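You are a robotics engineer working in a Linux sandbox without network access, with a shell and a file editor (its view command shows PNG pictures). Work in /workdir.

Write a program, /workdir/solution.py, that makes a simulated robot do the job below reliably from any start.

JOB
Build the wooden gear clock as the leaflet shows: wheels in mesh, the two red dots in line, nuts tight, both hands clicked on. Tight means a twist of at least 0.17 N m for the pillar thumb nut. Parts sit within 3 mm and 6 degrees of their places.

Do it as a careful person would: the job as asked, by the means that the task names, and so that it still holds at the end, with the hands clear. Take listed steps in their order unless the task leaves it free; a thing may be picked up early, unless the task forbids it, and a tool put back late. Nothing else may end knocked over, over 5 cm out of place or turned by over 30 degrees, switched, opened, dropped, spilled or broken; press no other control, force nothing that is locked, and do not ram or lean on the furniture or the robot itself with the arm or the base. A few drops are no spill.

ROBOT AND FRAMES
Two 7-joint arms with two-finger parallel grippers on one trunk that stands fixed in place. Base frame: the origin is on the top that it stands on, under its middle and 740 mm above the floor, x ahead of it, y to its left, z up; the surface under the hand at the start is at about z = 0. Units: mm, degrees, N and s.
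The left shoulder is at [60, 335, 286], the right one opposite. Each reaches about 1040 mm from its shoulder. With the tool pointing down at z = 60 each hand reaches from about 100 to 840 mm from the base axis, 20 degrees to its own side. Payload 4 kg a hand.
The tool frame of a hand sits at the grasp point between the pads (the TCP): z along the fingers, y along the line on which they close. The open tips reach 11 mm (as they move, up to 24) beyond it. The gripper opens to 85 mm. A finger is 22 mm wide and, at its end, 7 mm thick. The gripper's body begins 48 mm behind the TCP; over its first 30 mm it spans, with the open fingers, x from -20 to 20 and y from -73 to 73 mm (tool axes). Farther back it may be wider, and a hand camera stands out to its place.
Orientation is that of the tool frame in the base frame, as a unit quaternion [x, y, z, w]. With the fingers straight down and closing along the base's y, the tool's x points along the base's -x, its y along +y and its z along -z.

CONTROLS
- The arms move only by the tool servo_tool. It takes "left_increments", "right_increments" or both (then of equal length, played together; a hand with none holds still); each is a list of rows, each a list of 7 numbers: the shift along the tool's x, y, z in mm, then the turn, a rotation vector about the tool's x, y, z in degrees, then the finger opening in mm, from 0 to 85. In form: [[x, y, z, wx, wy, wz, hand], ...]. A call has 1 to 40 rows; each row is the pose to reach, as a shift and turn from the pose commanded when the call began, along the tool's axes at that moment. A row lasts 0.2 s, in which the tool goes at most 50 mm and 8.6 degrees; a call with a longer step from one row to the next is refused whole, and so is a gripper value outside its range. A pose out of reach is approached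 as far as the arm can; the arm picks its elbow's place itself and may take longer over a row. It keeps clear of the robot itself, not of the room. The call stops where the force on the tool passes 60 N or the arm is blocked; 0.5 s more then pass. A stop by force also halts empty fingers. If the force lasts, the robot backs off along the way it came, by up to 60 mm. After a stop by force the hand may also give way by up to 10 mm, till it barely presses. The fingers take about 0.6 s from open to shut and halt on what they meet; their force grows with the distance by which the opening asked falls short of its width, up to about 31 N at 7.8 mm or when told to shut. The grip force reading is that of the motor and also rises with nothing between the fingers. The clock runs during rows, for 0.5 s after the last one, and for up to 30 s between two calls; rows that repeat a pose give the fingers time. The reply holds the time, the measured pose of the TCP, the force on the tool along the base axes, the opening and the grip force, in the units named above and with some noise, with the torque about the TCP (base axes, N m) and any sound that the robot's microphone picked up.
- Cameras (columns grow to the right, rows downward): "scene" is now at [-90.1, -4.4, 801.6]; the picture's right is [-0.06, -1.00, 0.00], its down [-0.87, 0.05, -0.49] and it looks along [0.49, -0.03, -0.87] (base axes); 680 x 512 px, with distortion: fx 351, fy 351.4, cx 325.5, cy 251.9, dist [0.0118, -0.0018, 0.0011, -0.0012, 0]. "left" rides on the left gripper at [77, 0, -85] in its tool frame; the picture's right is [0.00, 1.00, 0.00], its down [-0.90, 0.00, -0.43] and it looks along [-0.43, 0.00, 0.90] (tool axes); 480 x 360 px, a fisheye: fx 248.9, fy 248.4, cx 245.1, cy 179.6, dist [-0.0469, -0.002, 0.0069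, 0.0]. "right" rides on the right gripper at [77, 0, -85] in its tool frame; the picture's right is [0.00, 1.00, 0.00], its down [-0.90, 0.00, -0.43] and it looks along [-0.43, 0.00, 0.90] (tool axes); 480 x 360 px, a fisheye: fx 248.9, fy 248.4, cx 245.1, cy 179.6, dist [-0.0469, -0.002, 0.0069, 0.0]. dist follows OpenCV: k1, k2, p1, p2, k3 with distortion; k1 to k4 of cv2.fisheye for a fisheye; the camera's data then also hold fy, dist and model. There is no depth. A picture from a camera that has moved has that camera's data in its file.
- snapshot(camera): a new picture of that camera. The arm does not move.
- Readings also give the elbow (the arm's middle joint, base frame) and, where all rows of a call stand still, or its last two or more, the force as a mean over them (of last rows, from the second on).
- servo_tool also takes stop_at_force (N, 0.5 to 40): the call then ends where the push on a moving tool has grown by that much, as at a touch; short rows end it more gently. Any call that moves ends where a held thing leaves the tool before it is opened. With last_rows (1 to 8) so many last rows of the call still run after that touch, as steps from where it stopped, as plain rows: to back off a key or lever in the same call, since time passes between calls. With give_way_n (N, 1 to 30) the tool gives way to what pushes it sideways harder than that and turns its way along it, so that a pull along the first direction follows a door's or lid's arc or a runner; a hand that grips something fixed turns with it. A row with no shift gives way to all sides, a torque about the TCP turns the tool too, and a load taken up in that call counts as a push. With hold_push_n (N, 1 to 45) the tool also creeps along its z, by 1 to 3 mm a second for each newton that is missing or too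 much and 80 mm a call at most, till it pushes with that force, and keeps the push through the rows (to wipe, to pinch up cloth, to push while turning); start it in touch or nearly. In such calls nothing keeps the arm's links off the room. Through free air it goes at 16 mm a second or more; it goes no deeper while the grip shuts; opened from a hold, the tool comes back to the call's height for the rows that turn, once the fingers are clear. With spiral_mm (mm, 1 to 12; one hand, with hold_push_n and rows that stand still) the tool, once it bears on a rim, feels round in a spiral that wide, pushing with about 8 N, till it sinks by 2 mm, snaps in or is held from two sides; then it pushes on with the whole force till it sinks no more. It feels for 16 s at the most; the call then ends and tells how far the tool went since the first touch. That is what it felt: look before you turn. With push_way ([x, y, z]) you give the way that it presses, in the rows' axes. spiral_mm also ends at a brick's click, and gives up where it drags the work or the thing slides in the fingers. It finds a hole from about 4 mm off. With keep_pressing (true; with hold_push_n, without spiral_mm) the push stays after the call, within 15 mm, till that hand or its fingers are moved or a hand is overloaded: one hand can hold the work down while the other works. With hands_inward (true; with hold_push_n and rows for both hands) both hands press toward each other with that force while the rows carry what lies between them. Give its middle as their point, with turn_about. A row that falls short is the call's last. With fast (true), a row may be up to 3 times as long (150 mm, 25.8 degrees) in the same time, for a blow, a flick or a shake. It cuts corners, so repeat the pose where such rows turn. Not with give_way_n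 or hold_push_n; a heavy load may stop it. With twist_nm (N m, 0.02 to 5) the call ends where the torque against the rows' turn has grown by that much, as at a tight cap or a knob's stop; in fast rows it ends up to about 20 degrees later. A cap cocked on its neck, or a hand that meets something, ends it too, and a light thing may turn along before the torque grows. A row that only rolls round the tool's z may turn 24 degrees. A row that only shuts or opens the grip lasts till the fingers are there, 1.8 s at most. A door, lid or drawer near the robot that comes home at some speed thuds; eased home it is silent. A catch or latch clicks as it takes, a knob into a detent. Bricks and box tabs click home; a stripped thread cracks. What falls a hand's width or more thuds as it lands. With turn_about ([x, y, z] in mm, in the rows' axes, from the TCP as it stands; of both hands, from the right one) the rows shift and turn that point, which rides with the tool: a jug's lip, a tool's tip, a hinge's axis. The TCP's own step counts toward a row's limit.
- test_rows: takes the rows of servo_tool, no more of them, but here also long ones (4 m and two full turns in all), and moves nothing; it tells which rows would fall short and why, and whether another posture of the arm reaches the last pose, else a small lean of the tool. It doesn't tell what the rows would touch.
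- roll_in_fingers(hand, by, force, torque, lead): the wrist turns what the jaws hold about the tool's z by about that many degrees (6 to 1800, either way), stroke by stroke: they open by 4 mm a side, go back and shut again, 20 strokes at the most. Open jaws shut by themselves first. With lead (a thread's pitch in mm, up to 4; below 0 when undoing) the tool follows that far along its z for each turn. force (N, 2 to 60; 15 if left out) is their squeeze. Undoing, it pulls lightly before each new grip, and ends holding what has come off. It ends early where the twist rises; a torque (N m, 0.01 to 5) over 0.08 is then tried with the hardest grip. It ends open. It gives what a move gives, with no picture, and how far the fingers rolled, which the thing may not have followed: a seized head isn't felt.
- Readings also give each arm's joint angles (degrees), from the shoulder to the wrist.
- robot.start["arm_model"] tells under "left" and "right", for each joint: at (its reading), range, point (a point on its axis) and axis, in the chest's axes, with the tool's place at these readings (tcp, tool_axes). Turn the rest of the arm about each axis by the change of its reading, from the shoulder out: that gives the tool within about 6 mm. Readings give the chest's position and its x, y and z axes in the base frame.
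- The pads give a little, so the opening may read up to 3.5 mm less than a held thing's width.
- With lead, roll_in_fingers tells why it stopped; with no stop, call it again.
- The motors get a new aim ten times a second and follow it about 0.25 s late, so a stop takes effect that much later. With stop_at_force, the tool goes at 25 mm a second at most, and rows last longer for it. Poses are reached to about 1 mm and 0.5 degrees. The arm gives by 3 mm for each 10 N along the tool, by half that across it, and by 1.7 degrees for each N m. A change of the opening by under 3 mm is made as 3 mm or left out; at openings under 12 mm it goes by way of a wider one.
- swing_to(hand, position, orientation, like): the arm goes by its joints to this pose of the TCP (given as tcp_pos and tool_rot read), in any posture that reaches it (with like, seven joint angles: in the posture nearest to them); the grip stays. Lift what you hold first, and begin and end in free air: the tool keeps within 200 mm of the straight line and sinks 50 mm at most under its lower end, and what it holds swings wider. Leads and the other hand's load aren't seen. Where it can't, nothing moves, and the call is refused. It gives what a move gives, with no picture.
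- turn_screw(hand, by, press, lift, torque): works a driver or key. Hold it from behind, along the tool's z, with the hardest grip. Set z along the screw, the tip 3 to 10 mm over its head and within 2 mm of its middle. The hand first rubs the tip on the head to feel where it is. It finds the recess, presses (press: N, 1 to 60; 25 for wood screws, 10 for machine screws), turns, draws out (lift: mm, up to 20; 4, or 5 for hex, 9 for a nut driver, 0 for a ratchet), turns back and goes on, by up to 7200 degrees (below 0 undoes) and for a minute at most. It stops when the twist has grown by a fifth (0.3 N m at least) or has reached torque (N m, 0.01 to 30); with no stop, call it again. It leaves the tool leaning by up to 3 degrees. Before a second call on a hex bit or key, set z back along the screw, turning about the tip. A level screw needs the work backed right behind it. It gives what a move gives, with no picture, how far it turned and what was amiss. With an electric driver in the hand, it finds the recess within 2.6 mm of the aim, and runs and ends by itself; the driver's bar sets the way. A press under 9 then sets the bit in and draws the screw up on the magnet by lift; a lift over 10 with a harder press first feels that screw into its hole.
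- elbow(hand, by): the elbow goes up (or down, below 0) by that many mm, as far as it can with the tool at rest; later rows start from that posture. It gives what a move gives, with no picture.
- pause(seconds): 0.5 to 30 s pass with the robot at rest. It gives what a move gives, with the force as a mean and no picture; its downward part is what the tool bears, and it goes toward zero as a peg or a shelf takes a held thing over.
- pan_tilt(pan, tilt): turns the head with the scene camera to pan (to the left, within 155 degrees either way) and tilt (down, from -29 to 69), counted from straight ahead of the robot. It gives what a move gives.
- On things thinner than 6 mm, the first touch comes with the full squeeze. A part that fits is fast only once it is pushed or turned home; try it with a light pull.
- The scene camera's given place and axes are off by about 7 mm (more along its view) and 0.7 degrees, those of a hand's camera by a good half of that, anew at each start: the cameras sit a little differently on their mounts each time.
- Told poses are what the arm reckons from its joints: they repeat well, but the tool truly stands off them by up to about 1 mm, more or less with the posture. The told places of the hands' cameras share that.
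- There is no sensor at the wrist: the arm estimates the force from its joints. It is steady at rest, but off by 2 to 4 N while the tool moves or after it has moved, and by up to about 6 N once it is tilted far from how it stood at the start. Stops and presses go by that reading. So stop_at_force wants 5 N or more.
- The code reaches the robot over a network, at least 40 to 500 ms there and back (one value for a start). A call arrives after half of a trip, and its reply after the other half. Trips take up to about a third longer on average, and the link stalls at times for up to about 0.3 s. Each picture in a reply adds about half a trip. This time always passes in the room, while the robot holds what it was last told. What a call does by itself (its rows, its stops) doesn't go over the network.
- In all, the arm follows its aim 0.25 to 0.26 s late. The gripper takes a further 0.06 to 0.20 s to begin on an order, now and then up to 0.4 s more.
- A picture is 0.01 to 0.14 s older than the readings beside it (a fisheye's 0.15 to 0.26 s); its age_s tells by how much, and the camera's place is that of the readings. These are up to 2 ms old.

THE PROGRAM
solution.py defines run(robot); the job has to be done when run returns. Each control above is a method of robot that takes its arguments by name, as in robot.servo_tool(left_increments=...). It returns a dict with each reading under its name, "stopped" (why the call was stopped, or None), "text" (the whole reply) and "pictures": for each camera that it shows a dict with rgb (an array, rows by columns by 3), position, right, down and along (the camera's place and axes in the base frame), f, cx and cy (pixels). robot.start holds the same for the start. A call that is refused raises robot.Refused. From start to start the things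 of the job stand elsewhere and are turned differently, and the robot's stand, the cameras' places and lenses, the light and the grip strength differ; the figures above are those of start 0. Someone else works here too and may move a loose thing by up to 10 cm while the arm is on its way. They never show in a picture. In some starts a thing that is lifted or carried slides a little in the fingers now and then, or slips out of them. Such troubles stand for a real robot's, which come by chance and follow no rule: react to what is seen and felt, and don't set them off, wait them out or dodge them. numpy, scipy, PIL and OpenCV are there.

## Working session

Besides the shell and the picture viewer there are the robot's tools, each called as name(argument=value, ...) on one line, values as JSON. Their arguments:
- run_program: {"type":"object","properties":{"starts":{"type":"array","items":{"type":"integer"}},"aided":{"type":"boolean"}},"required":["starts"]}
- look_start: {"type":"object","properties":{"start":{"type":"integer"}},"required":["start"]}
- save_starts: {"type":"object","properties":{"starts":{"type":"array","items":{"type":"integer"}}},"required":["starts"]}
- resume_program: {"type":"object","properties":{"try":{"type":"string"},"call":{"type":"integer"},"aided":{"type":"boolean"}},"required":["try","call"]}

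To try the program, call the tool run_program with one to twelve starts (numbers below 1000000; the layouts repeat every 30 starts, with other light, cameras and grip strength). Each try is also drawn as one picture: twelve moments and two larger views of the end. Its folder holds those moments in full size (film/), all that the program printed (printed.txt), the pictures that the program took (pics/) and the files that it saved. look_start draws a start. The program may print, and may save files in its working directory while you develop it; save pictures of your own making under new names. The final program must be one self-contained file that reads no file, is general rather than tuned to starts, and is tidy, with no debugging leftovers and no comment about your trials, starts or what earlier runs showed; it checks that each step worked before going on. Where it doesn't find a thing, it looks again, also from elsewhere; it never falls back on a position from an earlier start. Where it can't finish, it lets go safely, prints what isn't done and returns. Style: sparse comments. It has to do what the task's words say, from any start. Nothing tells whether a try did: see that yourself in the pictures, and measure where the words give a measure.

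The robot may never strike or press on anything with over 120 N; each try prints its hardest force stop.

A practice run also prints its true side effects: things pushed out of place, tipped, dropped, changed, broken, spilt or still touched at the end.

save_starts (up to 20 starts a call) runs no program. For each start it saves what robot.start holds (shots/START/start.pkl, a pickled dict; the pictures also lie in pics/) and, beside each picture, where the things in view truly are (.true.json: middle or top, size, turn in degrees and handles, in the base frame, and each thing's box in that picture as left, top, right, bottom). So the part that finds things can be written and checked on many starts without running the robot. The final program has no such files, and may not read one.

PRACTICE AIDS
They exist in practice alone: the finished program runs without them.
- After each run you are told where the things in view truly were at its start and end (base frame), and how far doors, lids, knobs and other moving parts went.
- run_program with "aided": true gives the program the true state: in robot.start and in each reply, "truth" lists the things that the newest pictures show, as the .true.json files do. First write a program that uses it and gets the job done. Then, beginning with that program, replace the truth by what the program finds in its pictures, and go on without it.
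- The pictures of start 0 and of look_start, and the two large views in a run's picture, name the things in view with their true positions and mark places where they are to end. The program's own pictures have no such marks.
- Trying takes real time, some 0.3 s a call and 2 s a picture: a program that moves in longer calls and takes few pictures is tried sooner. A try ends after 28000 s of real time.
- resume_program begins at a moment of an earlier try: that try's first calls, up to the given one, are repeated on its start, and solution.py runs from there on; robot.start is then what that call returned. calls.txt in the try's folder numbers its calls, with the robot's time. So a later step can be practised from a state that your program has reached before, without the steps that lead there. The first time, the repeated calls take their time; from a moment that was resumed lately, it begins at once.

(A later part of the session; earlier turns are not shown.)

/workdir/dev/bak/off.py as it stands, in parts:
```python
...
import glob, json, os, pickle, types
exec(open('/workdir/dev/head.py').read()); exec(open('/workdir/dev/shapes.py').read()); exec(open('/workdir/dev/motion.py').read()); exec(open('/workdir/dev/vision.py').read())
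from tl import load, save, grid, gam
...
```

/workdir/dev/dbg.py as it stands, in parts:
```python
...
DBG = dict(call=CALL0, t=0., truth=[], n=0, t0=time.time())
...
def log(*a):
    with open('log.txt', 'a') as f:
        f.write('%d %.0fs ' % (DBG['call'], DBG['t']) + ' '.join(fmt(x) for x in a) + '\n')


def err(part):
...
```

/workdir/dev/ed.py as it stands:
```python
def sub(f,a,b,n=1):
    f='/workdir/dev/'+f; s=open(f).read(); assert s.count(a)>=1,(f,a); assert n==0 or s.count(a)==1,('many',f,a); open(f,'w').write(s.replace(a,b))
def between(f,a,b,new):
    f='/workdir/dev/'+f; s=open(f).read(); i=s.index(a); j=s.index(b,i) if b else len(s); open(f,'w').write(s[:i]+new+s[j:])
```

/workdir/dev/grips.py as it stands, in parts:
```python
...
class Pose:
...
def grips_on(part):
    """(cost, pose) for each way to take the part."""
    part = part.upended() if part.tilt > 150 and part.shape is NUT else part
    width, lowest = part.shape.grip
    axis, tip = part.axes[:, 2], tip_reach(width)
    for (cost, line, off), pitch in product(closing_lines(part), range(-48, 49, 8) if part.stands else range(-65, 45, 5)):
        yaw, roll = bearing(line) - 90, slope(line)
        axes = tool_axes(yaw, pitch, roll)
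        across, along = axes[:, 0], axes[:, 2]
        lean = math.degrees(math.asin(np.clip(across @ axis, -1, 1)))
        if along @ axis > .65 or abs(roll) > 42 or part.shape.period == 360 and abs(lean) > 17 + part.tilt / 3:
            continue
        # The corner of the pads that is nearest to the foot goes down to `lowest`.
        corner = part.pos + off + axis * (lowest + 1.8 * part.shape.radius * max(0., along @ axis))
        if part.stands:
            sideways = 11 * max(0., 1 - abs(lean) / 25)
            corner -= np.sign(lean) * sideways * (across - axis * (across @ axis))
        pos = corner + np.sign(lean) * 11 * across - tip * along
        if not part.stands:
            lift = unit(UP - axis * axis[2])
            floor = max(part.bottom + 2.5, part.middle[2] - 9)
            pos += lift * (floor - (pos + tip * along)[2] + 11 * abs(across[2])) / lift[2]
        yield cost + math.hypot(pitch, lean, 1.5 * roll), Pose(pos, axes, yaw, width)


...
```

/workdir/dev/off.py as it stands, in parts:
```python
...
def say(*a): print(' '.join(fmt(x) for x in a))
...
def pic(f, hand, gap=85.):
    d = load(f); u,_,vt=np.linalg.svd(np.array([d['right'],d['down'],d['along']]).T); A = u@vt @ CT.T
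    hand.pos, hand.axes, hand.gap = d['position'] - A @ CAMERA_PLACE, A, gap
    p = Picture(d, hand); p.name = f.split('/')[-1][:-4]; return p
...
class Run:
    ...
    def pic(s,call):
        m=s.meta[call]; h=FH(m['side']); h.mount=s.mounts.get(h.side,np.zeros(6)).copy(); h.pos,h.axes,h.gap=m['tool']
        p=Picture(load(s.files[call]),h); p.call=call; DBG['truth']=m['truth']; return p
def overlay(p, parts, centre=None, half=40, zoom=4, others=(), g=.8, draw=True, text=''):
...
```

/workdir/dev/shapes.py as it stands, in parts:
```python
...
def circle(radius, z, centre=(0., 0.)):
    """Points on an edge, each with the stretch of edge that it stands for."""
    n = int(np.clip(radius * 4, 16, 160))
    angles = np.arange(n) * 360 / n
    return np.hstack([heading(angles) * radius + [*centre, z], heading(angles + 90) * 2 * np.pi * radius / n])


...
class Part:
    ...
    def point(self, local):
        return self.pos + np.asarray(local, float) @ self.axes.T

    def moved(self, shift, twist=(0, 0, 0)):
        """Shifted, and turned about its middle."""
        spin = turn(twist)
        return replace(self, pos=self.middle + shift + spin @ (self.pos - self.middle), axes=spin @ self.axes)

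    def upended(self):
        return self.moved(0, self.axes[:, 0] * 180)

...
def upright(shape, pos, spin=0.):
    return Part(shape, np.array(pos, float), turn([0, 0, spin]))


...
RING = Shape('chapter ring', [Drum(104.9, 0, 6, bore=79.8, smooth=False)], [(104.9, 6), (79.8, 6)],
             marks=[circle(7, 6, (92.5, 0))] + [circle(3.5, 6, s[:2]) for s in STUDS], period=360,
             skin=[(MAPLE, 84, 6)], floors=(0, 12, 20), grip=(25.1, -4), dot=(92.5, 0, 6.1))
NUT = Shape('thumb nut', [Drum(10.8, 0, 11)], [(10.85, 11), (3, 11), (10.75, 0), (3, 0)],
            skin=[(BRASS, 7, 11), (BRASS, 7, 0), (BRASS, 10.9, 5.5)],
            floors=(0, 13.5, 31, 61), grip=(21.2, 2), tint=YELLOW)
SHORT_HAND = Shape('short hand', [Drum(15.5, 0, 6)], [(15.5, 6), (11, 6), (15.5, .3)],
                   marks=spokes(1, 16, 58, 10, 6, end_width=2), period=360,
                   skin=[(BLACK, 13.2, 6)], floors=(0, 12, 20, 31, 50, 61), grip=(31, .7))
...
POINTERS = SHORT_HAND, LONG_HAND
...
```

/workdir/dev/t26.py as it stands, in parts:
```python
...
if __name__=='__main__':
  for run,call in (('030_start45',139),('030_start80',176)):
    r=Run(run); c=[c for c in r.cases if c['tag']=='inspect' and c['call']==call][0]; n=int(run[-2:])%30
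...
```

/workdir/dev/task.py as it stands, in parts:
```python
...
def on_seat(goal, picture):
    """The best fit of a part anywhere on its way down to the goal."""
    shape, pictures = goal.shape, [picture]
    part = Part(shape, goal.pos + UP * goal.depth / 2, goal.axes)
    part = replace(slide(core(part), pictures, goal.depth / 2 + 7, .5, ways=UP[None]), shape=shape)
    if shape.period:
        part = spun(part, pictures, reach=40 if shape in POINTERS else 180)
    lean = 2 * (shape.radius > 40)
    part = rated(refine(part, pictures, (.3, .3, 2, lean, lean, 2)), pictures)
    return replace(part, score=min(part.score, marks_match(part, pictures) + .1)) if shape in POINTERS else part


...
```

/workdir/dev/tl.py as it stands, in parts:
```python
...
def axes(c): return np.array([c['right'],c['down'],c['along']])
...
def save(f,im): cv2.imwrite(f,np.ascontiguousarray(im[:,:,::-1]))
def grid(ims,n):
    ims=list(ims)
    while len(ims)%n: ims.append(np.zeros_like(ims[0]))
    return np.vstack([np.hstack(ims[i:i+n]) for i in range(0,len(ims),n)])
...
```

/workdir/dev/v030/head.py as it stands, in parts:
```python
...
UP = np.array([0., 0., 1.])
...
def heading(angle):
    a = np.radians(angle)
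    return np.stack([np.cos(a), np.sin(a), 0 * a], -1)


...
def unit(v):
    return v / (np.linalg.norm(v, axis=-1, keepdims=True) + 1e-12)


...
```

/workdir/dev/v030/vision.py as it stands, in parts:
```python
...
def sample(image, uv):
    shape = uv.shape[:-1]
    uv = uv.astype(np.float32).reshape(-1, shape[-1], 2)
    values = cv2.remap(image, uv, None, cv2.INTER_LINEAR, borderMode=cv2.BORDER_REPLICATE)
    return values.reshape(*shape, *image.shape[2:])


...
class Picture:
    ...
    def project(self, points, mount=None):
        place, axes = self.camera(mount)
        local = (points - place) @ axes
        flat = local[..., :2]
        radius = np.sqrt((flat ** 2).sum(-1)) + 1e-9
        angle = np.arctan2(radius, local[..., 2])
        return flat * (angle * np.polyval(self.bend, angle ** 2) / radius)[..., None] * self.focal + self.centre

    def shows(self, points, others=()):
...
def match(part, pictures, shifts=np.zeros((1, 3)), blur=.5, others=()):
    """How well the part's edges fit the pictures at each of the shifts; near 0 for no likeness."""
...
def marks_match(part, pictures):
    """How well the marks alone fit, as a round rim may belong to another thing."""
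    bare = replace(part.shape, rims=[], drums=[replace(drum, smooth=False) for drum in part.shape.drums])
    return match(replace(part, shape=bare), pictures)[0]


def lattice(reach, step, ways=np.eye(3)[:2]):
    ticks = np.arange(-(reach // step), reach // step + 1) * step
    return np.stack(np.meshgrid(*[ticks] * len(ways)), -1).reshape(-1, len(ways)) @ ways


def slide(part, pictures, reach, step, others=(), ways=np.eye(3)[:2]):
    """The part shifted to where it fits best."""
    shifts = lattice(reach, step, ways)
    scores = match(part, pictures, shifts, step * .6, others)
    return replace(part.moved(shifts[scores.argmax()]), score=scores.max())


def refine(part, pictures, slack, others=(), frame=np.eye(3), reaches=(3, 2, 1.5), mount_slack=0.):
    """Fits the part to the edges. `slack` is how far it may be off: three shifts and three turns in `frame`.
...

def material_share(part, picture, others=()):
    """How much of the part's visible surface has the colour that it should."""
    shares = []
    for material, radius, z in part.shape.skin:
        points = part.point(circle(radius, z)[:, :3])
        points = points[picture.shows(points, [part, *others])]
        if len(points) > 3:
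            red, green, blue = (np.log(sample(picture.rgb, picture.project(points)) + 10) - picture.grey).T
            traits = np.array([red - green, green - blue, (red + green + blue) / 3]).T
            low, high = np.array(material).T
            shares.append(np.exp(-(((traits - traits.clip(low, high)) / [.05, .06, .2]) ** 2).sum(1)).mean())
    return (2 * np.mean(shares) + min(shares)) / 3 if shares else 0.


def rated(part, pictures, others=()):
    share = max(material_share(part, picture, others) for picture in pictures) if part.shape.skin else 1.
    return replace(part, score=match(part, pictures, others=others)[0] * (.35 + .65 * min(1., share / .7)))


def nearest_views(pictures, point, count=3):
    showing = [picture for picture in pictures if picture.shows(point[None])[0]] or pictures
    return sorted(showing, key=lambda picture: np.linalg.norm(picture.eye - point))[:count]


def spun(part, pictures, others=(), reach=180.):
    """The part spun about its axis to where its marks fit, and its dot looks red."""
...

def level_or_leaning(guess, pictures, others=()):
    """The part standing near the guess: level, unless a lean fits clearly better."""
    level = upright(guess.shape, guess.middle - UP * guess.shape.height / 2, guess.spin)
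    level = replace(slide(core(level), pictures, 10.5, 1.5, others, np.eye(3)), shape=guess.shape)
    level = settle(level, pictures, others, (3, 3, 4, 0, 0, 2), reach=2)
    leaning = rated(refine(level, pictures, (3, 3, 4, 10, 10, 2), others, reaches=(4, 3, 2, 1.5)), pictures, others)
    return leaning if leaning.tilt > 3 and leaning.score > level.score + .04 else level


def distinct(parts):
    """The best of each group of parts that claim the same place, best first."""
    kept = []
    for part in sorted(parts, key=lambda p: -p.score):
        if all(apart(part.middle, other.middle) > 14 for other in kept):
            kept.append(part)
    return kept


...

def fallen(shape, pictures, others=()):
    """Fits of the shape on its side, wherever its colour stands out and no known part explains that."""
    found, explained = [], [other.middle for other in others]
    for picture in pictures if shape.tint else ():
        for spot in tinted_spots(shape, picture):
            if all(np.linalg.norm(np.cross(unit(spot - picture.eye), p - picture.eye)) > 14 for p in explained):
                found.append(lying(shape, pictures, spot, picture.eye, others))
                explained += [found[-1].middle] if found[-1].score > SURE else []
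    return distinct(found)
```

```bash
cd /workdir/dev; python3 - <<'E'
from ed import *
f='grips.py'
sub(f,"""    part = part.upended() if part.tilt > 150 and part.shape is NUT else part
""","""    inverted = part.tilt > 150 and part.shape is NUT
    part = part.upended() if inverted else part
""")
sub(f,"""            sideways = 11 * max(0., 1 - abs(lean) / 25)
""","""            sideways = 12 if inverted else 11 * max(0., 1 - abs(lean) / 25)
""")
sub('t26.py',"for run,call in (('030_start45',139),('030_start80',176)):","for run,call in ():")
E
timeout 550 python3 t26.py | cut -c1-170 | head -60
```

```text
flip 18 8 [ 329.26 -130.54   66.5 ]
     l c297 y255 p24 r0 w21 -> rest T90 y89 p-66 | r c291 y-105 p24 r0 w21 -> rest T90 y-91 p-66 8s
     l c190 y89 p-45 r0 w21 -> rest T0 y75 p45 | r c197 y-271 p-45 r0 w21 -> rest T0 y-90 p45 0s
     l c9 y134 p0 r0 w21 -> seat y90 p0 | r c13 y-226 p0 r0 w21 -> seat y-90 p0 0s
flip 18 9 [290.5   24.92  66.5 ]
     l c297 y255 p24 r0 w21 -> rest T90 y89 p-66 | r c291 y-105 p24 r0 w21 -> rest T90 y-91 p-66 8s
     l c190 y89 p-45 r0 w21 -> rest T0 y75 p45 | r c197 y-271 p-45 r0 w21 -> rest T0 y-90 p45 0s
     l c9 y134 p0 r0 w21 -> seat y90 p0 | r c13 y-226 p0 r0 w21 -> seat y-90 p0 0s
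flip 18 10 [175.25 -86.38  66.5 ]
     l c297 y255 p24 r0 w21 -> rest T90 y89 p-66 | r c291 y-105 p24 r0 w21 -> rest T90 y-91 p-66 8s
     l c190 y89 p-45 r0 w21 -> rest T0 y75 p45 | r c197 y-271 p-45 r0 w21 -> rest T0 y-90 p45 0s
     l c9 y134 p0 r0 w21 -> seat y90 p0 | r c13 y-226 p0 r0 w21 -> seat y-90 p0 0s
flip 25 8 [148.35 -26.92  66.5 ]
     l c297 y255 p24 r0 w21 -> rest T90 y212 p-66 | r c291 y-105 p24 r0 w21 -> rest T90 y-208 p-66 8s
     l c195 y-28 p-45 r0 w21 -> rest T0 y45 p45 | r c192 y-28 p-45 r0 w21 -> rest T0 y-90 p45 0s
     l c10 y152 p0 r0 w21 -> seat y90 p0 | r c26 y-186 p8 r0 w21 -> seat y-90 p8 0s
flip 25 9 [ 195.19 -180.13   66.5 ]
     l c297 y255 p24 r0 w21 -> rest T90 y212 p-66 | r c291 y-105 p24 r0 w21 -> rest T90 y-208 p-66 6s
     l c195 y-28 p-45 r0 w21 -> rest T0 y45 p45 | r c192 y-28 p-45 r0 w21 -> rest T0 y-90 p45 0s
     l c10 y152 p0 r0 w21 -> seat y90 p0 | r c23 y-208 p-8 r0 w21 -> seat y0 p-8 0s
flip 25 10 [304.46 -62.96  66.5 ]
     l c297 y255 p24 r0 w21 -> rest T90 y212 p-66 | r c291 y-105 p24 r0 w21 -> rest T90 y-208 p-66 9s
     l c195 y-28 p-45 r0 w21 -> rest T0 y45 p45 | r c192 y-28 p-45 r0 w21 -> rest T0 y-90 p45 0s
     l c10 y152 p0 r0 w21 -> seat y90 p0 | r c26 y-186 p8 r0 w21 -> seat y-90 p8 0s
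flip 0 8 [364.69 -28.81  66.5 ]
     l c297 y255 p24 r0 w21 -> rest T90 y86 p-66 | r c291 y-105 p24 r0 w21 -> rest T90 y-94 p-66 8s
     l c190 y86 p-45 r0 w21 -> rest T0 y90 p45 | r c199 y-274 p-35 r0 w21 -> rest T0 y-240 p55 0s
     l c9 y131 p0 r0 w21 -> seat y90 p0 | r c13 y-229 p0 r0 w21 -> seat y-90 p0 0s
flip 0 9 [334.12 128.46  66.5 ]
     l c297 y255 p24 r0 w21 -> rest T90 y86 p-66 | r c291 y-105 p24 r0 w21 -> rest T90 y-94 p-66 8s
     l c190 y86 p-45 r0 w21 -> rest T0 y90 p45 | r c199 y-274 p-35 r0 w21 -> rest T0 y-240 p55 0s
     l c9 y131 p0 r0 w21 -> seat y90 p0 | r c13 y-229 p0 r0 w21 -> seat y-90 p0 0s
flip 0 10 [213.2   23.35  66.5 ]
     l c297 y255 p24 r0 w21 -> rest T90 y86 p-66 | r c291 y-105 p24 r0 w21 -> rest T90 y-94 p-66 8s
     l c190 y86 p-45 r0 w21 -> rest T0 y90 p45 | r c199 y-274 p-35 r0 w21 -> rest T0 y-240 p55 0s
     l c9 y131 p0 r0 w21 -> seat y90 p0 | r c13 y-229 p0 r0 w21 -> seat y-90 p0 0s
```

```bash
cd /workdir/dev; python3 - <<'E'
from ed import *
f='grips.py'
sub(f,"""        yield cost + math.hypot(pitch, lean, 1.5 * roll), Pose(pos, axes, yaw, width)
""","""        spine = (part.pos + off + np.outer(np.arange(.25, part.shape.height, .5), axis) - pos) @ axes
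        bite = np.sum((abs(spine[:, 0]) < 11.1) & (spine[:, 2] < tip)) / 2
        yield cost + math.hypot(pitch, lean, 1.5 * roll) + 8 * max(0., 5 - bite), Pose(pos, axes, yaw, width)
""")
E
cat > t27.py <<'E'
from off import *
import time
r=Run('030_start53')
P=[r.pic(k) for k in (1098,1102,1106,1110,1114)]
print([t for t in DBG['truth'] if 'short' in t['name']])
c=[c for c in r.cases if c['call']==1114][0]
ims=[overlay(p,[c['part']],half=90,zoom=3,draw=False,g=.7) for p in P]
save('/workdir/v/a.png',grid(ims,3))
E
python3 t27.py | cut -c1-400; grep -h "grip\|closed\|set down" ../runs/*_start61/log.txt | grep -A3 "rest T0" | tail -8 | cut -c1-140
```

```text
[{'name': 'short black pointer', 'centre': [240.0, -23.0, 69.0], 'size': [31.0, 82.0, 6.0], 'yaw': -109.0, 'tilt': 50, 'foot_top_z': [36.0, 102.0]}]
```

View /workdir/v/a.png

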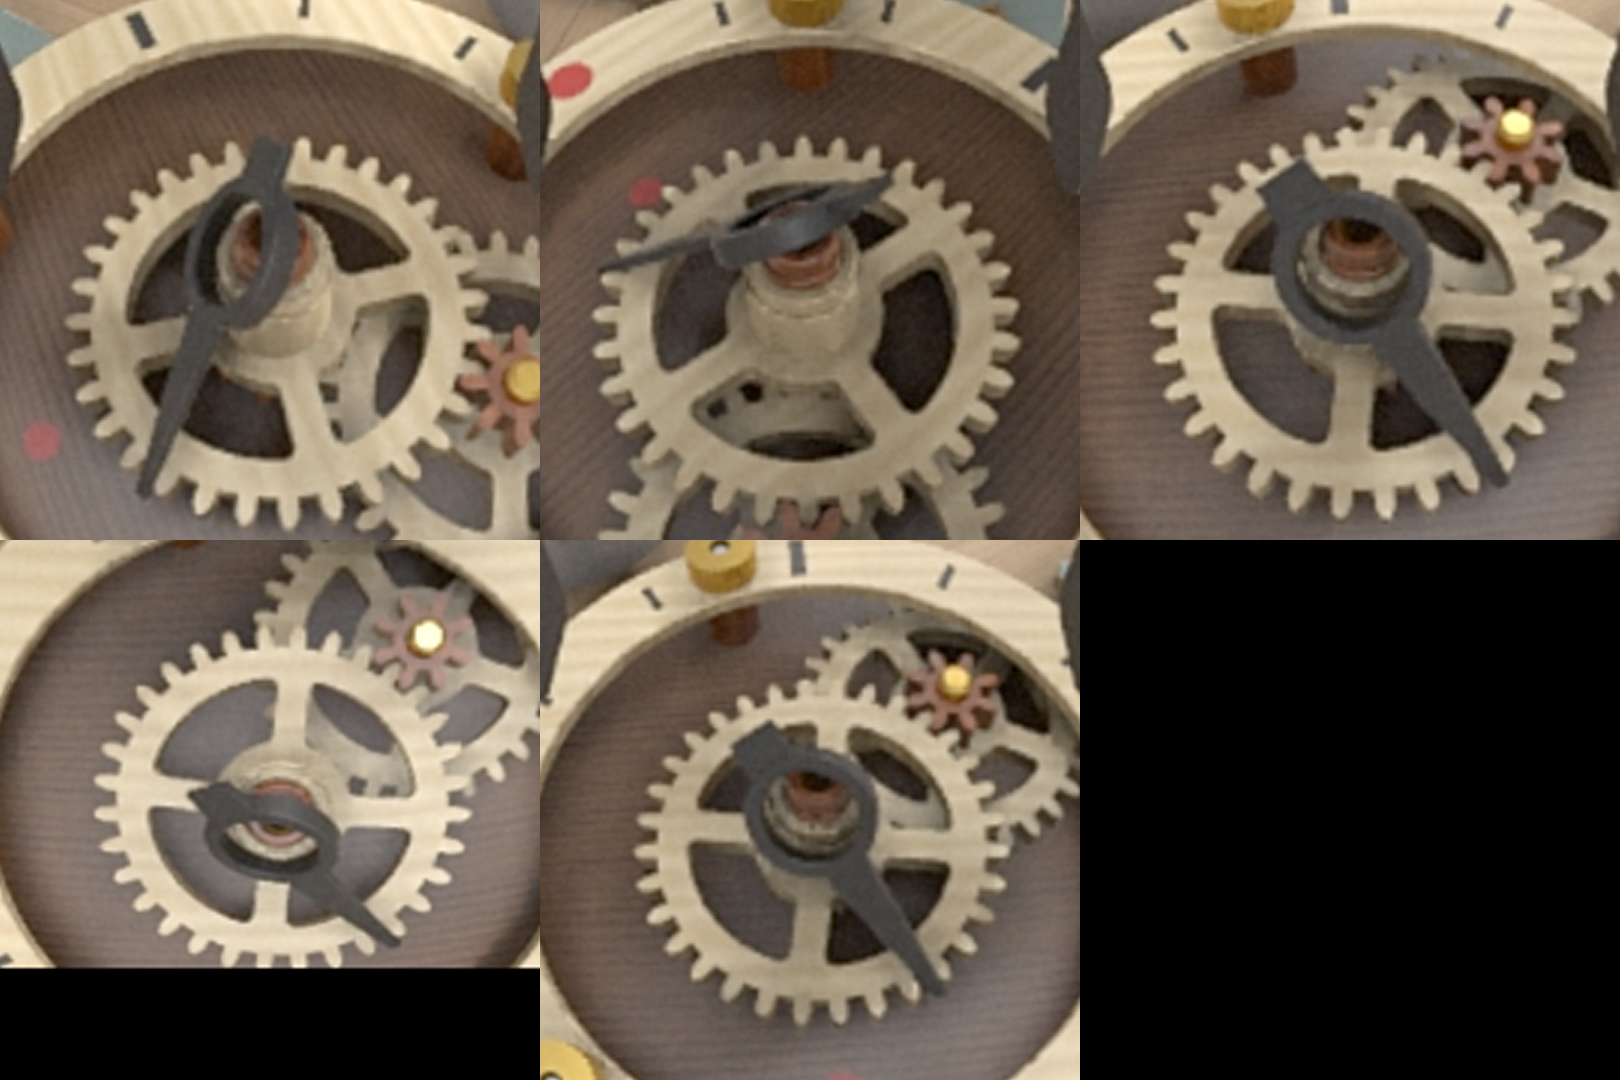

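```bash
cd /workdir/dev; python3 - <<'E'
from ed import *
f='vision.py'
sub(f,'''def fallen(shape''','''def leaning(shape, pictures, spot, reach, others=()):
    """The best fit of a flat part that is propped up on something within `reach` of the spot."""
    plain, shifts, guesses = replace(shape, marks=()), lattice(reach, 2.5), []
    step = 6 if shape is RING else 15
    for picture, tilt in product(pictures, range(0, 5 * step, step)):
        for way in np.linspace(0, 360, 1 + 4 * tilt // step, endpoint=False):
            guess = upright(plain, spot - UP * shape.height / 2).moved(0, heading(way) * tilt)
            scores = match(guess, [picture], shifts, 1.5)
            for _ in range(2):
                shift = shifts[scores.argmax()]
                scores[np.linalg.norm(shifts - shift, axis=1) < 8] = -1
                ray = unit(spot + shift - picture.eye)
                guesses.append(slide(guess.moved(shift), pictures, 50, 2, ways=ray[None]))
    kept = []
    for guess in sorted(guesses, key=lambda guess: -guess.score):
        if all(np.linalg.norm(guess.middle - p.middle) > 6 or guess.axes[:, 2] @ p.axes[:, 2] < .93 for p in kept):
            kept.append(guess)
    fits = [refine(guess, pictures, (4, 4, 4, 12, 12, 12), reaches=(5, 4, 3, 2)) for guess in kept[:16]]
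    fits = [spun(replace(fit, shape=shape), pictures) for fit in sorted(fits, key=lambda fit: -fit.score)[:8]]
    return max((settle_leaning(fit, pictures, others) for fit in fits), key=lambda fit: fit.score)


def fallen(shape''')
sub(f,'''def level_or_leaning(''','''def settle_leaning(part, pictures, others=()):
    return rated(refine(part, pictures, (3, 3, 4, 10, 10, 5), others, reaches=(4, 3, 2, 1.5)), pictures, others)


def level_or_leaning(''')
between(f,"    leaning = rated(refine(level","\n\ndef distinct","""    tilted = settle_leaning(level, pictures, others)
    return tilted if tilted.tilt > 3 and tilted.score > level.score + .04 else level
""")
sub(f,"""    return replace(part, score=match(part, pictures, others=others)[0] * (.35 + .65 * min(1., share / .7)))
""","""    score = match(part, pictures, others=others)[0] * (.35 + .65 * min(1., share / .7))
    return replace(part, score=min(score, marks_match(part, pictures) + .1) if part.shape in POINTERS else score)
""")
sub('task.py',"""    part = rated(refine(part, pictures, (.3, .3, 2, lean, lean, 2)), pictures)
    return replace(part, score=min(part.score, marks_match(part, pictures) + .1)) if shape in POINTERS else part
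""","""    return rated(refine(part, pictures, (.3, .3, 2, lean, lean, 2)), pictures)
""")
E
cat > t27.py <<'E'
from off import *
import time
r=Run('030_start53')
c=[c for c in r.cases if c['call']==1114][0]; ims=[]
for ks,spot,reach in (((1110,1114),c['prior'].middle,25),((1098,1102,1106),np.array([250,20,50.]),60),((1102,1110),np.array([250,20,50.]),60)):
    P=[r.pic(k) for k in ks]; t=time.time()
    f=leaning(SHORT_HAND,P,spot,reach,c['others'][:1])
    say(ks,f.pos,f.axes[:,2],f.tilt,f.spin,f.score,match(f,P)[0],marks_match(f,P),[material_share(f,p) for p in P],err(f),time.time()-t)
    ims+=[overlay(p,[f],centre=np.array([225,-20,75.]),half=90,zoom=2.5,g=.7) for p in P]
save('/workdir/v/a.png',grid(ims,4))
E
python3 t27.py | cut -c1-250
```

```text
[1110 1114] [222.8 -22.9 72.8] [0.46 -0.41 0.78] 38.3 4.54 0.46 0.46 0.43 [1.00 1.00] ERR[-1.00 0.10 -2.00] T50 S23.5 4.57
[1098 1102 1106] [287.8 40.1 58.1] [0.53 0.06 0.84] 32.3 -79.0 0.31 0.31 0.32 [0.14 0.01 0.01] ERR[52.7 46.6 -9.30] T50 S-60.0 8.90
[1102 1110] [274.7 8.18 84.1] [0.84 0.20 0.50] 59.9 170.6 0.19 0.51 0.52 [0.01 0.02] ERR[28.3 33.3 31.0] T50 S-170.4 6.90
```

View /workdir/v/a.png

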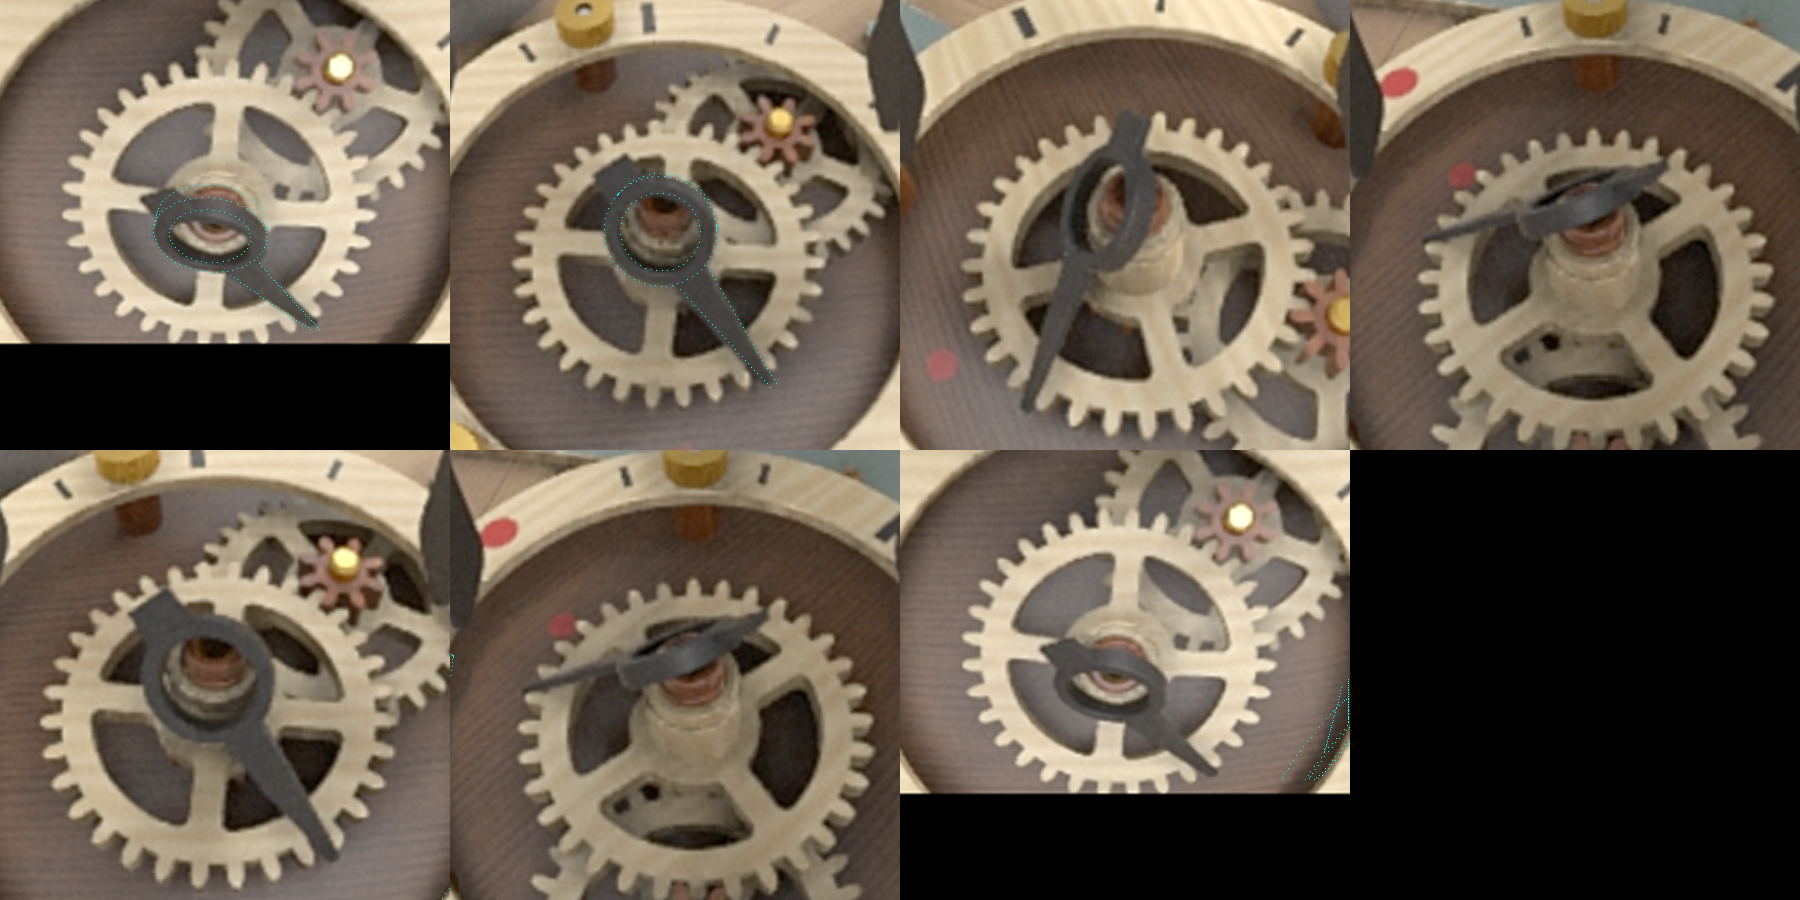

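```bash
cd /workdir/dev; python3 - <<'E'
from ed import *
f='vision.py'
between(f,'def material_share','def nearest_views','''def material_share(part, picture, others=(), shifts=np.zeros((1, 3))):
    """How much of the part's visible surface has the colour that it should, at each of the shifts."""
    shares = []
    for material, radius, z in part.shape.skin:
        points = part.point(circle(radius, z)[:, :3])
        points = points[picture.shows(points, [part, *others])]
        if len(points) > 3:
            red, green, blue = (np.log(sample(picture.rgb, picture.project(points + shifts[:, None])) + 10) - picture.grey).T
            traits = np.array([red - green, green - blue, (red + green + blue) / 3]).T
            low, high = np.array(material).T
            shares.append(np.exp(-(((traits - traits.clip(low, high)) / [.05, .06, .2]) ** 2).sum(2)).mean(1))
    return (2 * np.mean(shares, axis=0) + np.min(shares, axis=0)) / 3 if shares else np.zeros(len(shifts))


def rated(part, pictures, others=()):
    share = max(material_share(part, picture, others)[0] for picture in pictures) if part.shape.skin else 1.
    score = match(part, pictures, others=others)[0] * (.35 + .65 * min(1., share / .7))
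    return replace(part, score=min(score, marks_match(part, pictures) + .1) if part.shape in POINTERS else score)


''')
between(f,'def leaning(','def fallen','''def leaning(shape, pictures, spot, reach, others=()):
    """The best fit of a flat part that is propped up on something within `reach` of the spot."""
    plain, shifts, guesses = replace(shape, marks=()), lattice(reach, 2.5), []
    step = 6 if shape is RING else 15
    for picture, tilt in product(pictures, range(0, 5 * step, step)):
        for way in np.linspace(0, 360, 1 + 4 * tilt // step, endpoint=False):
            guess = upright(plain, spot - UP * shape.height / 2).moved(0, heading(way) * tilt)
            if unit(picture.eye - spot) @ guess.axes[:, 2] < .5:
                continue
            scores = match(guess, [picture], shifts, 1.5) * (.3 + material_share(guess, picture, shifts=shifts))
            for _ in range(2):
                shift = shifts[scores.argmax()]
                scores[np.linalg.norm(shifts - shift, axis=1) < 8] = -1
                ray = unit(spot + shift - picture.eye)
                guesses.append(rated(slide(guess.moved(shift), pictures, 50, 2, ways=ray[None]), pictures, blur=1.2))
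    kept = []
    for guess in sorted(guesses, key=lambda guess: -guess.score):
        if all(np.linalg.norm(guess.middle - p.middle) > 6 or guess.axes[:, 2] @ p.axes[:, 2] < .95 for p in kept):
            kept.append(guess)
    fits = sorted((settle_leaning(guess, pictures) for guess in kept[:20]), key=lambda fit: -fit.score)
    fits = [settle_leaning(spun(replace(fit, shape=shape), pictures), pictures, others) for fit in fits[:8]]
    return max(fits, key=lambda fit: fit.score)


''')
sub(f,'''def rated(part, pictures, others=()):
    share = max(material_share(part, picture, others)[0] for picture in pictures) if part.shape.skin else 1.
    score = match(part, pictures, others=others)[0] *''','''def rated(part, pictures, others=(), blur=.5):
    share = max(material_share(part, picture, others)[0] for picture in pictures) if part.shape.skin else 1.
    score = match(part, pictures, blur=blur, others=others)[0] *''')
sub(f,"(3, 3, 4, 10, 10, 5), others, reaches=(4, 3, 2, 1.5))","(3, 3, 4, 12, 12, 5), others, reaches=(4, 3, 2, 1.5))")
sub('t27.py',"((1102,1110),np.array([250,20,50.]),60))","((1102,1110),np.array([250,20,50.]),60),((1098,1110,1114),np.array([200,-50,30.]),60))")
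E
python3 t27.py | cut -c1-250
```

```text
[1110 1114] [222.8 -22.9 72.8] [0.46 -0.41 0.78] 38.3 4.54 0.46 0.46 0.43 [[1.00] [1.00]] ERR[-1.00 0.10 -2.00] T50 S23.5 5.24
[1098 1102 1106] [223.5 -23.1 74.3] [0.43 -0.37 0.82] 34.6 8.50 0.34 0.34 0.27 [[1.00] [0.75] [1.00]] ERR[0.20 1.10 0.90] T50 S27.5 10.1
[1102 1110] [224.1 -26.7 64.3] [-0.29 0.60 0.74] 42.0 57.7 0.31 0.31 0.21 [[0.47] [0.76]] ERR[-8.60 11.1 -9.80] T50 S76.7 7.42
[1098 1110 1114] [223.9 -23.3 76.0] [0.49 -0.58 0.65] 49.3 6.81 0.45 0.45 0.38 [[1.00] [1.00] [1.00]] ERR[-0.40 -0.30 -0.10] T50 S25.8 9.79
```

View /workdir/v/a.png

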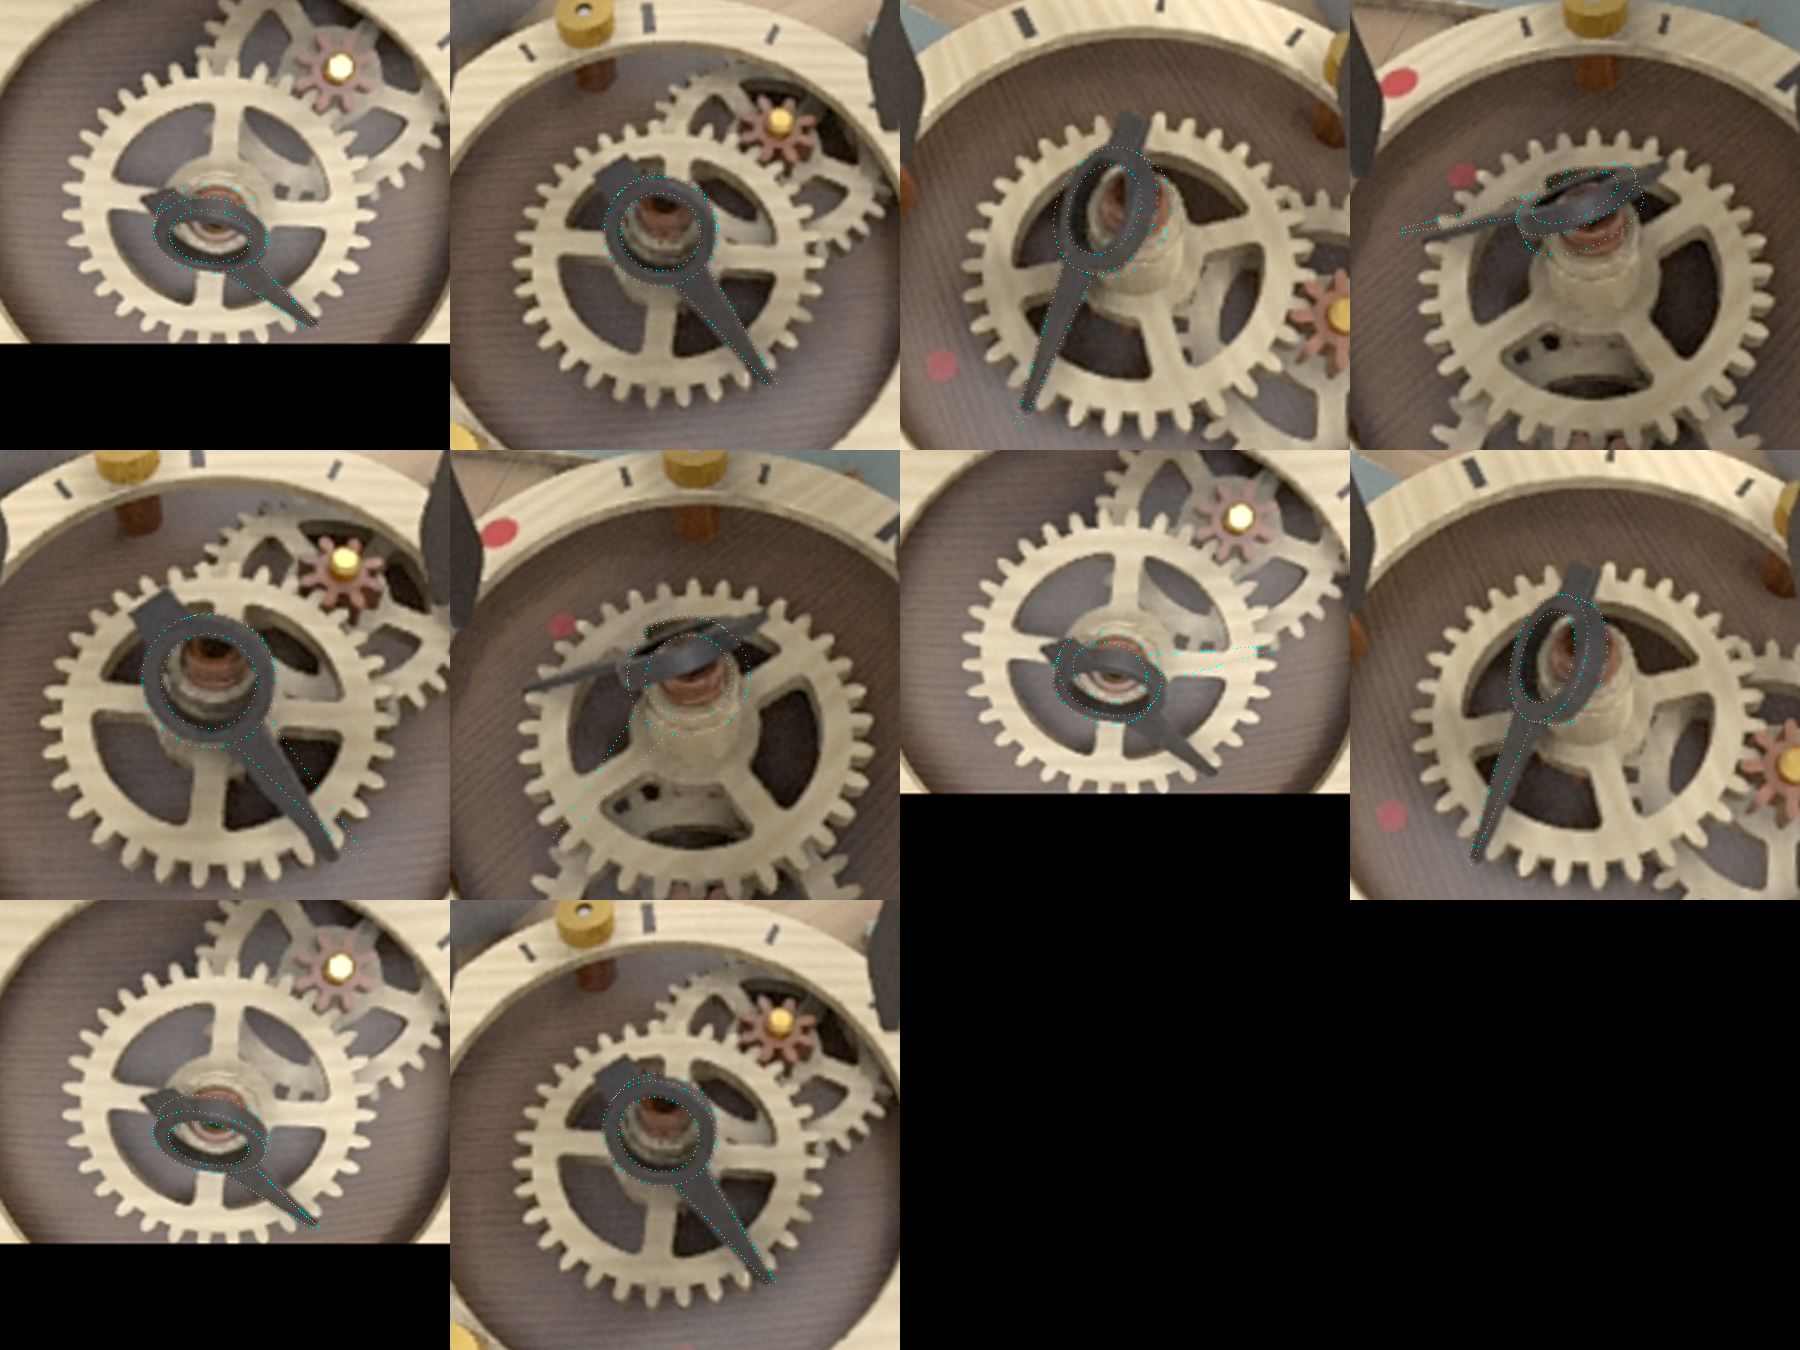

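```bash
cd /workdir/runs; python3 - <<'E'
import glob,re
for d in sorted(glob.glob('030*/log.txt')):
    seq=[]; rolled=0; st=''
    for l in open(d):
        w=l.split()
        if ' rolled ' in l: rolled+=float(w[3]); st+='!' if 'None' not in l else ''
        if ' wrench ' in l:
            m=re.findall(r'\[\[(-?[\d.]+) (-?[\d.]+) (-?[\d.]+)\] (-?[\d.]+)\]',l); ny=[x[3] for x in m if float(x[2])>50]
            seq.append((float(w[3]),float(w[4]),float(w[5]),float(w[6]),ny[0] if ny else '?'))
        if 'DONE thumb' in l:
            print(d[9:11],int(rolled),st,len(seq),' '.join('%.1f/%d/%.2f/%s'%(g,s,t,y[:-2]) for _,g,s,t,y in seq[-5:])); seq=[]; rolled=0; st=''
E
```

```text
31 2115  11 22.1/0/0.25/-79 21.3/0/0.08/-79 20.3/0/0.10/-79 20.8/0/0.41/-84 21.6/0/0.26/-85
31 2115  10 22.1/0/0.27/-102 21.6/0/0.02/-102 20.8/0/-0.09/-102 20.3/0/0.34/-104 21.3/0/0.40/-109
31 2115  6 21.6/0/-0.07/-130 21.6/0/-0.10/-138 21.6/0/-0.22/-147 20.3/0/-0.05/-147 22.1/0/-0.05/179
34 2115  8 20.5/-1/-0.11/-77 20.5/-1/0.10/-86 20.5/-1/0.10/-93 20.8/-1/0.17/-99 21.5/-1/0.22/-99
34 2115  11 20.5/-1/-0.14/-86 20.5/-1/-0.08/-94 20.5/-1/0.04/-101 21.2/-1/0.01/-103 22.0/-1/0.18/-103
34 2115  12 21.5/0/0.06/-97 20.8/0/-0.16/-97 20.5/0/0.19/-100 21.2/0/0.28/-103 22.0/0/0.22/-103
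38 2115  8 20.3/0/0.10/-73 20.3/0/0.15/-81 20.3/0/0.18/-90 20.3/-1/0.45/-98 20.7/-6/0.40/-106
38 2115  11 22.0/0/0.37/164 21.7/0/0.12/164 20.7/0/0.06/164 20.3/0/0.52/161 20.7/-7/0.24/152
38 2115  11 21.7/0/0.19/-57 21.3/0/0.00/-57 20.3/1/0.16/-57 20.7/1/0.43/-64 21.3/1/0.25/-67
43 2115  13 22.1/-2/0.20/-97 21.6/-2/-0.02/-97 20.4/-2/-0.01/-97 20.9/-3/0.38/-101 20.9/-8/0.21/-108
43 2115  11 22.1/0/0.20/-101 21.6/-1/0.01/-101 20.4/-1/0.02/-101 20.4/-3/0.32/-106 20.4/-12/0.47/-114
43 2115  10 21.6/0/0.18/-164 20.9/0/-0.12/-163 20.4/0/0.30/-166 20.9/1/0.44/-171 21.1/-5/0.17/-178
47 2115  10 21.5/0/-0.25/-90 21.2/0/-0.33/-90 20.3/0/-0.14/-91 20.9/0/-0.13/-97 21.5/0/-0.02/-97
47 2115  12 20.3/-1/-0.19/-73 20.3/-1/0.12/-80 20.9/-1/0.11/-87 21.2/-1/0.22/-90 22.0/-1/0.19/-90
47 2115  12 22.0/-1/-0.26/19 21.2/-1/-0.40/19 20.3/-1/-0.18/19 20.9/-1/-0.09/13 21.5/-1/-0.16/11
48 2115  12 20.4/0/0.17/-70 20.4/-1/0.29/-78 20.4/0/0.37/-85 21.2/-1/0.44/-89 21.6/0/0.50/-90
48 2115  12 21.6/1/0.11/-132 21.2/1/0.16/-132 20.4/1/0.21/-132 20.8/1/0.43/-138 21.6/1/0.37/-139
53 2115  11 21.8/-1/0.11/-113 21.1/0/-0.06/-114 20.4/0/0.07/-114 20.7/-1/0.46/-120 20.7/-6/0.41/-127
53 2115  9 20.4/1/0.13/-86 20.4/1/0.21/-95 20.4/1/0.30/-103 20.4/-1/0.20/-110 20.4/-9/0.30/-119
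53 2115  13 21.8/0/0.18/-105 21.5/0/0.07/-105 20.7/0/-0.09/-105 20.4/-1/0.30/-106 20.7/-8/0.22/-114
55 2115  9 21.2/0/-0.04/-60 20.4/0/0.14/-60 20.4/0/0.25/-67 20.8/0/0.43/-74 21.6/0/0.25/-75
55 2115  11 21.6/1/0.17/-94 20.4/0/0.30/-93 20.8/0/0.49/-98 21.2/1/0.47/-102 22.0/0/0.38/-102
55 2115  12 22.0/0/-0.08/-32 21.2/0/-0.13/-32 20.4/0/-0.14/-32 20.8/0/0.09/-37 21.6/0/0.11/-39
56 2115  9 21.2/0/0.10/-94 20.4/0/0.14/-95 20.4/0/0.17/-102 20.8/0/0.25/-109 21.6/0/0.34/-110
56 2115  11 21.6/-1/0.12/-147 20.8/-1/0.04/-147 20.4/-1/0.32/-149 20.8/-3/0.40/-156 20.8/-10/0.31/-163
56 2115  11 21.6/0/0.26/-91 20.8/0/0.05/-91 20.4/0/0.32/-94 20.8/0/0.49/-99 21.6/0/0.33/-99
63 2115  12 22.0/-1/0.11/-87 21.7/-1/0.07/-87 20.3/-1/0.07/-87 20.3/-1/0.27/-92 21.3/-1/0.30/-95
63 2115  11 22.0/-1/0.12/-17 21.7/-1/0.13/-17 20.6/0/-0.01/-17 20.3/0/0.27/-20 21.3/0/0.29/-23
63 2115  11 22.0/0/0.14/-143 21.3/0/0.01/-142 20.3/0/0.17/-143 20.6/0/0.31/-149 21.7/0/0.34/-150
```

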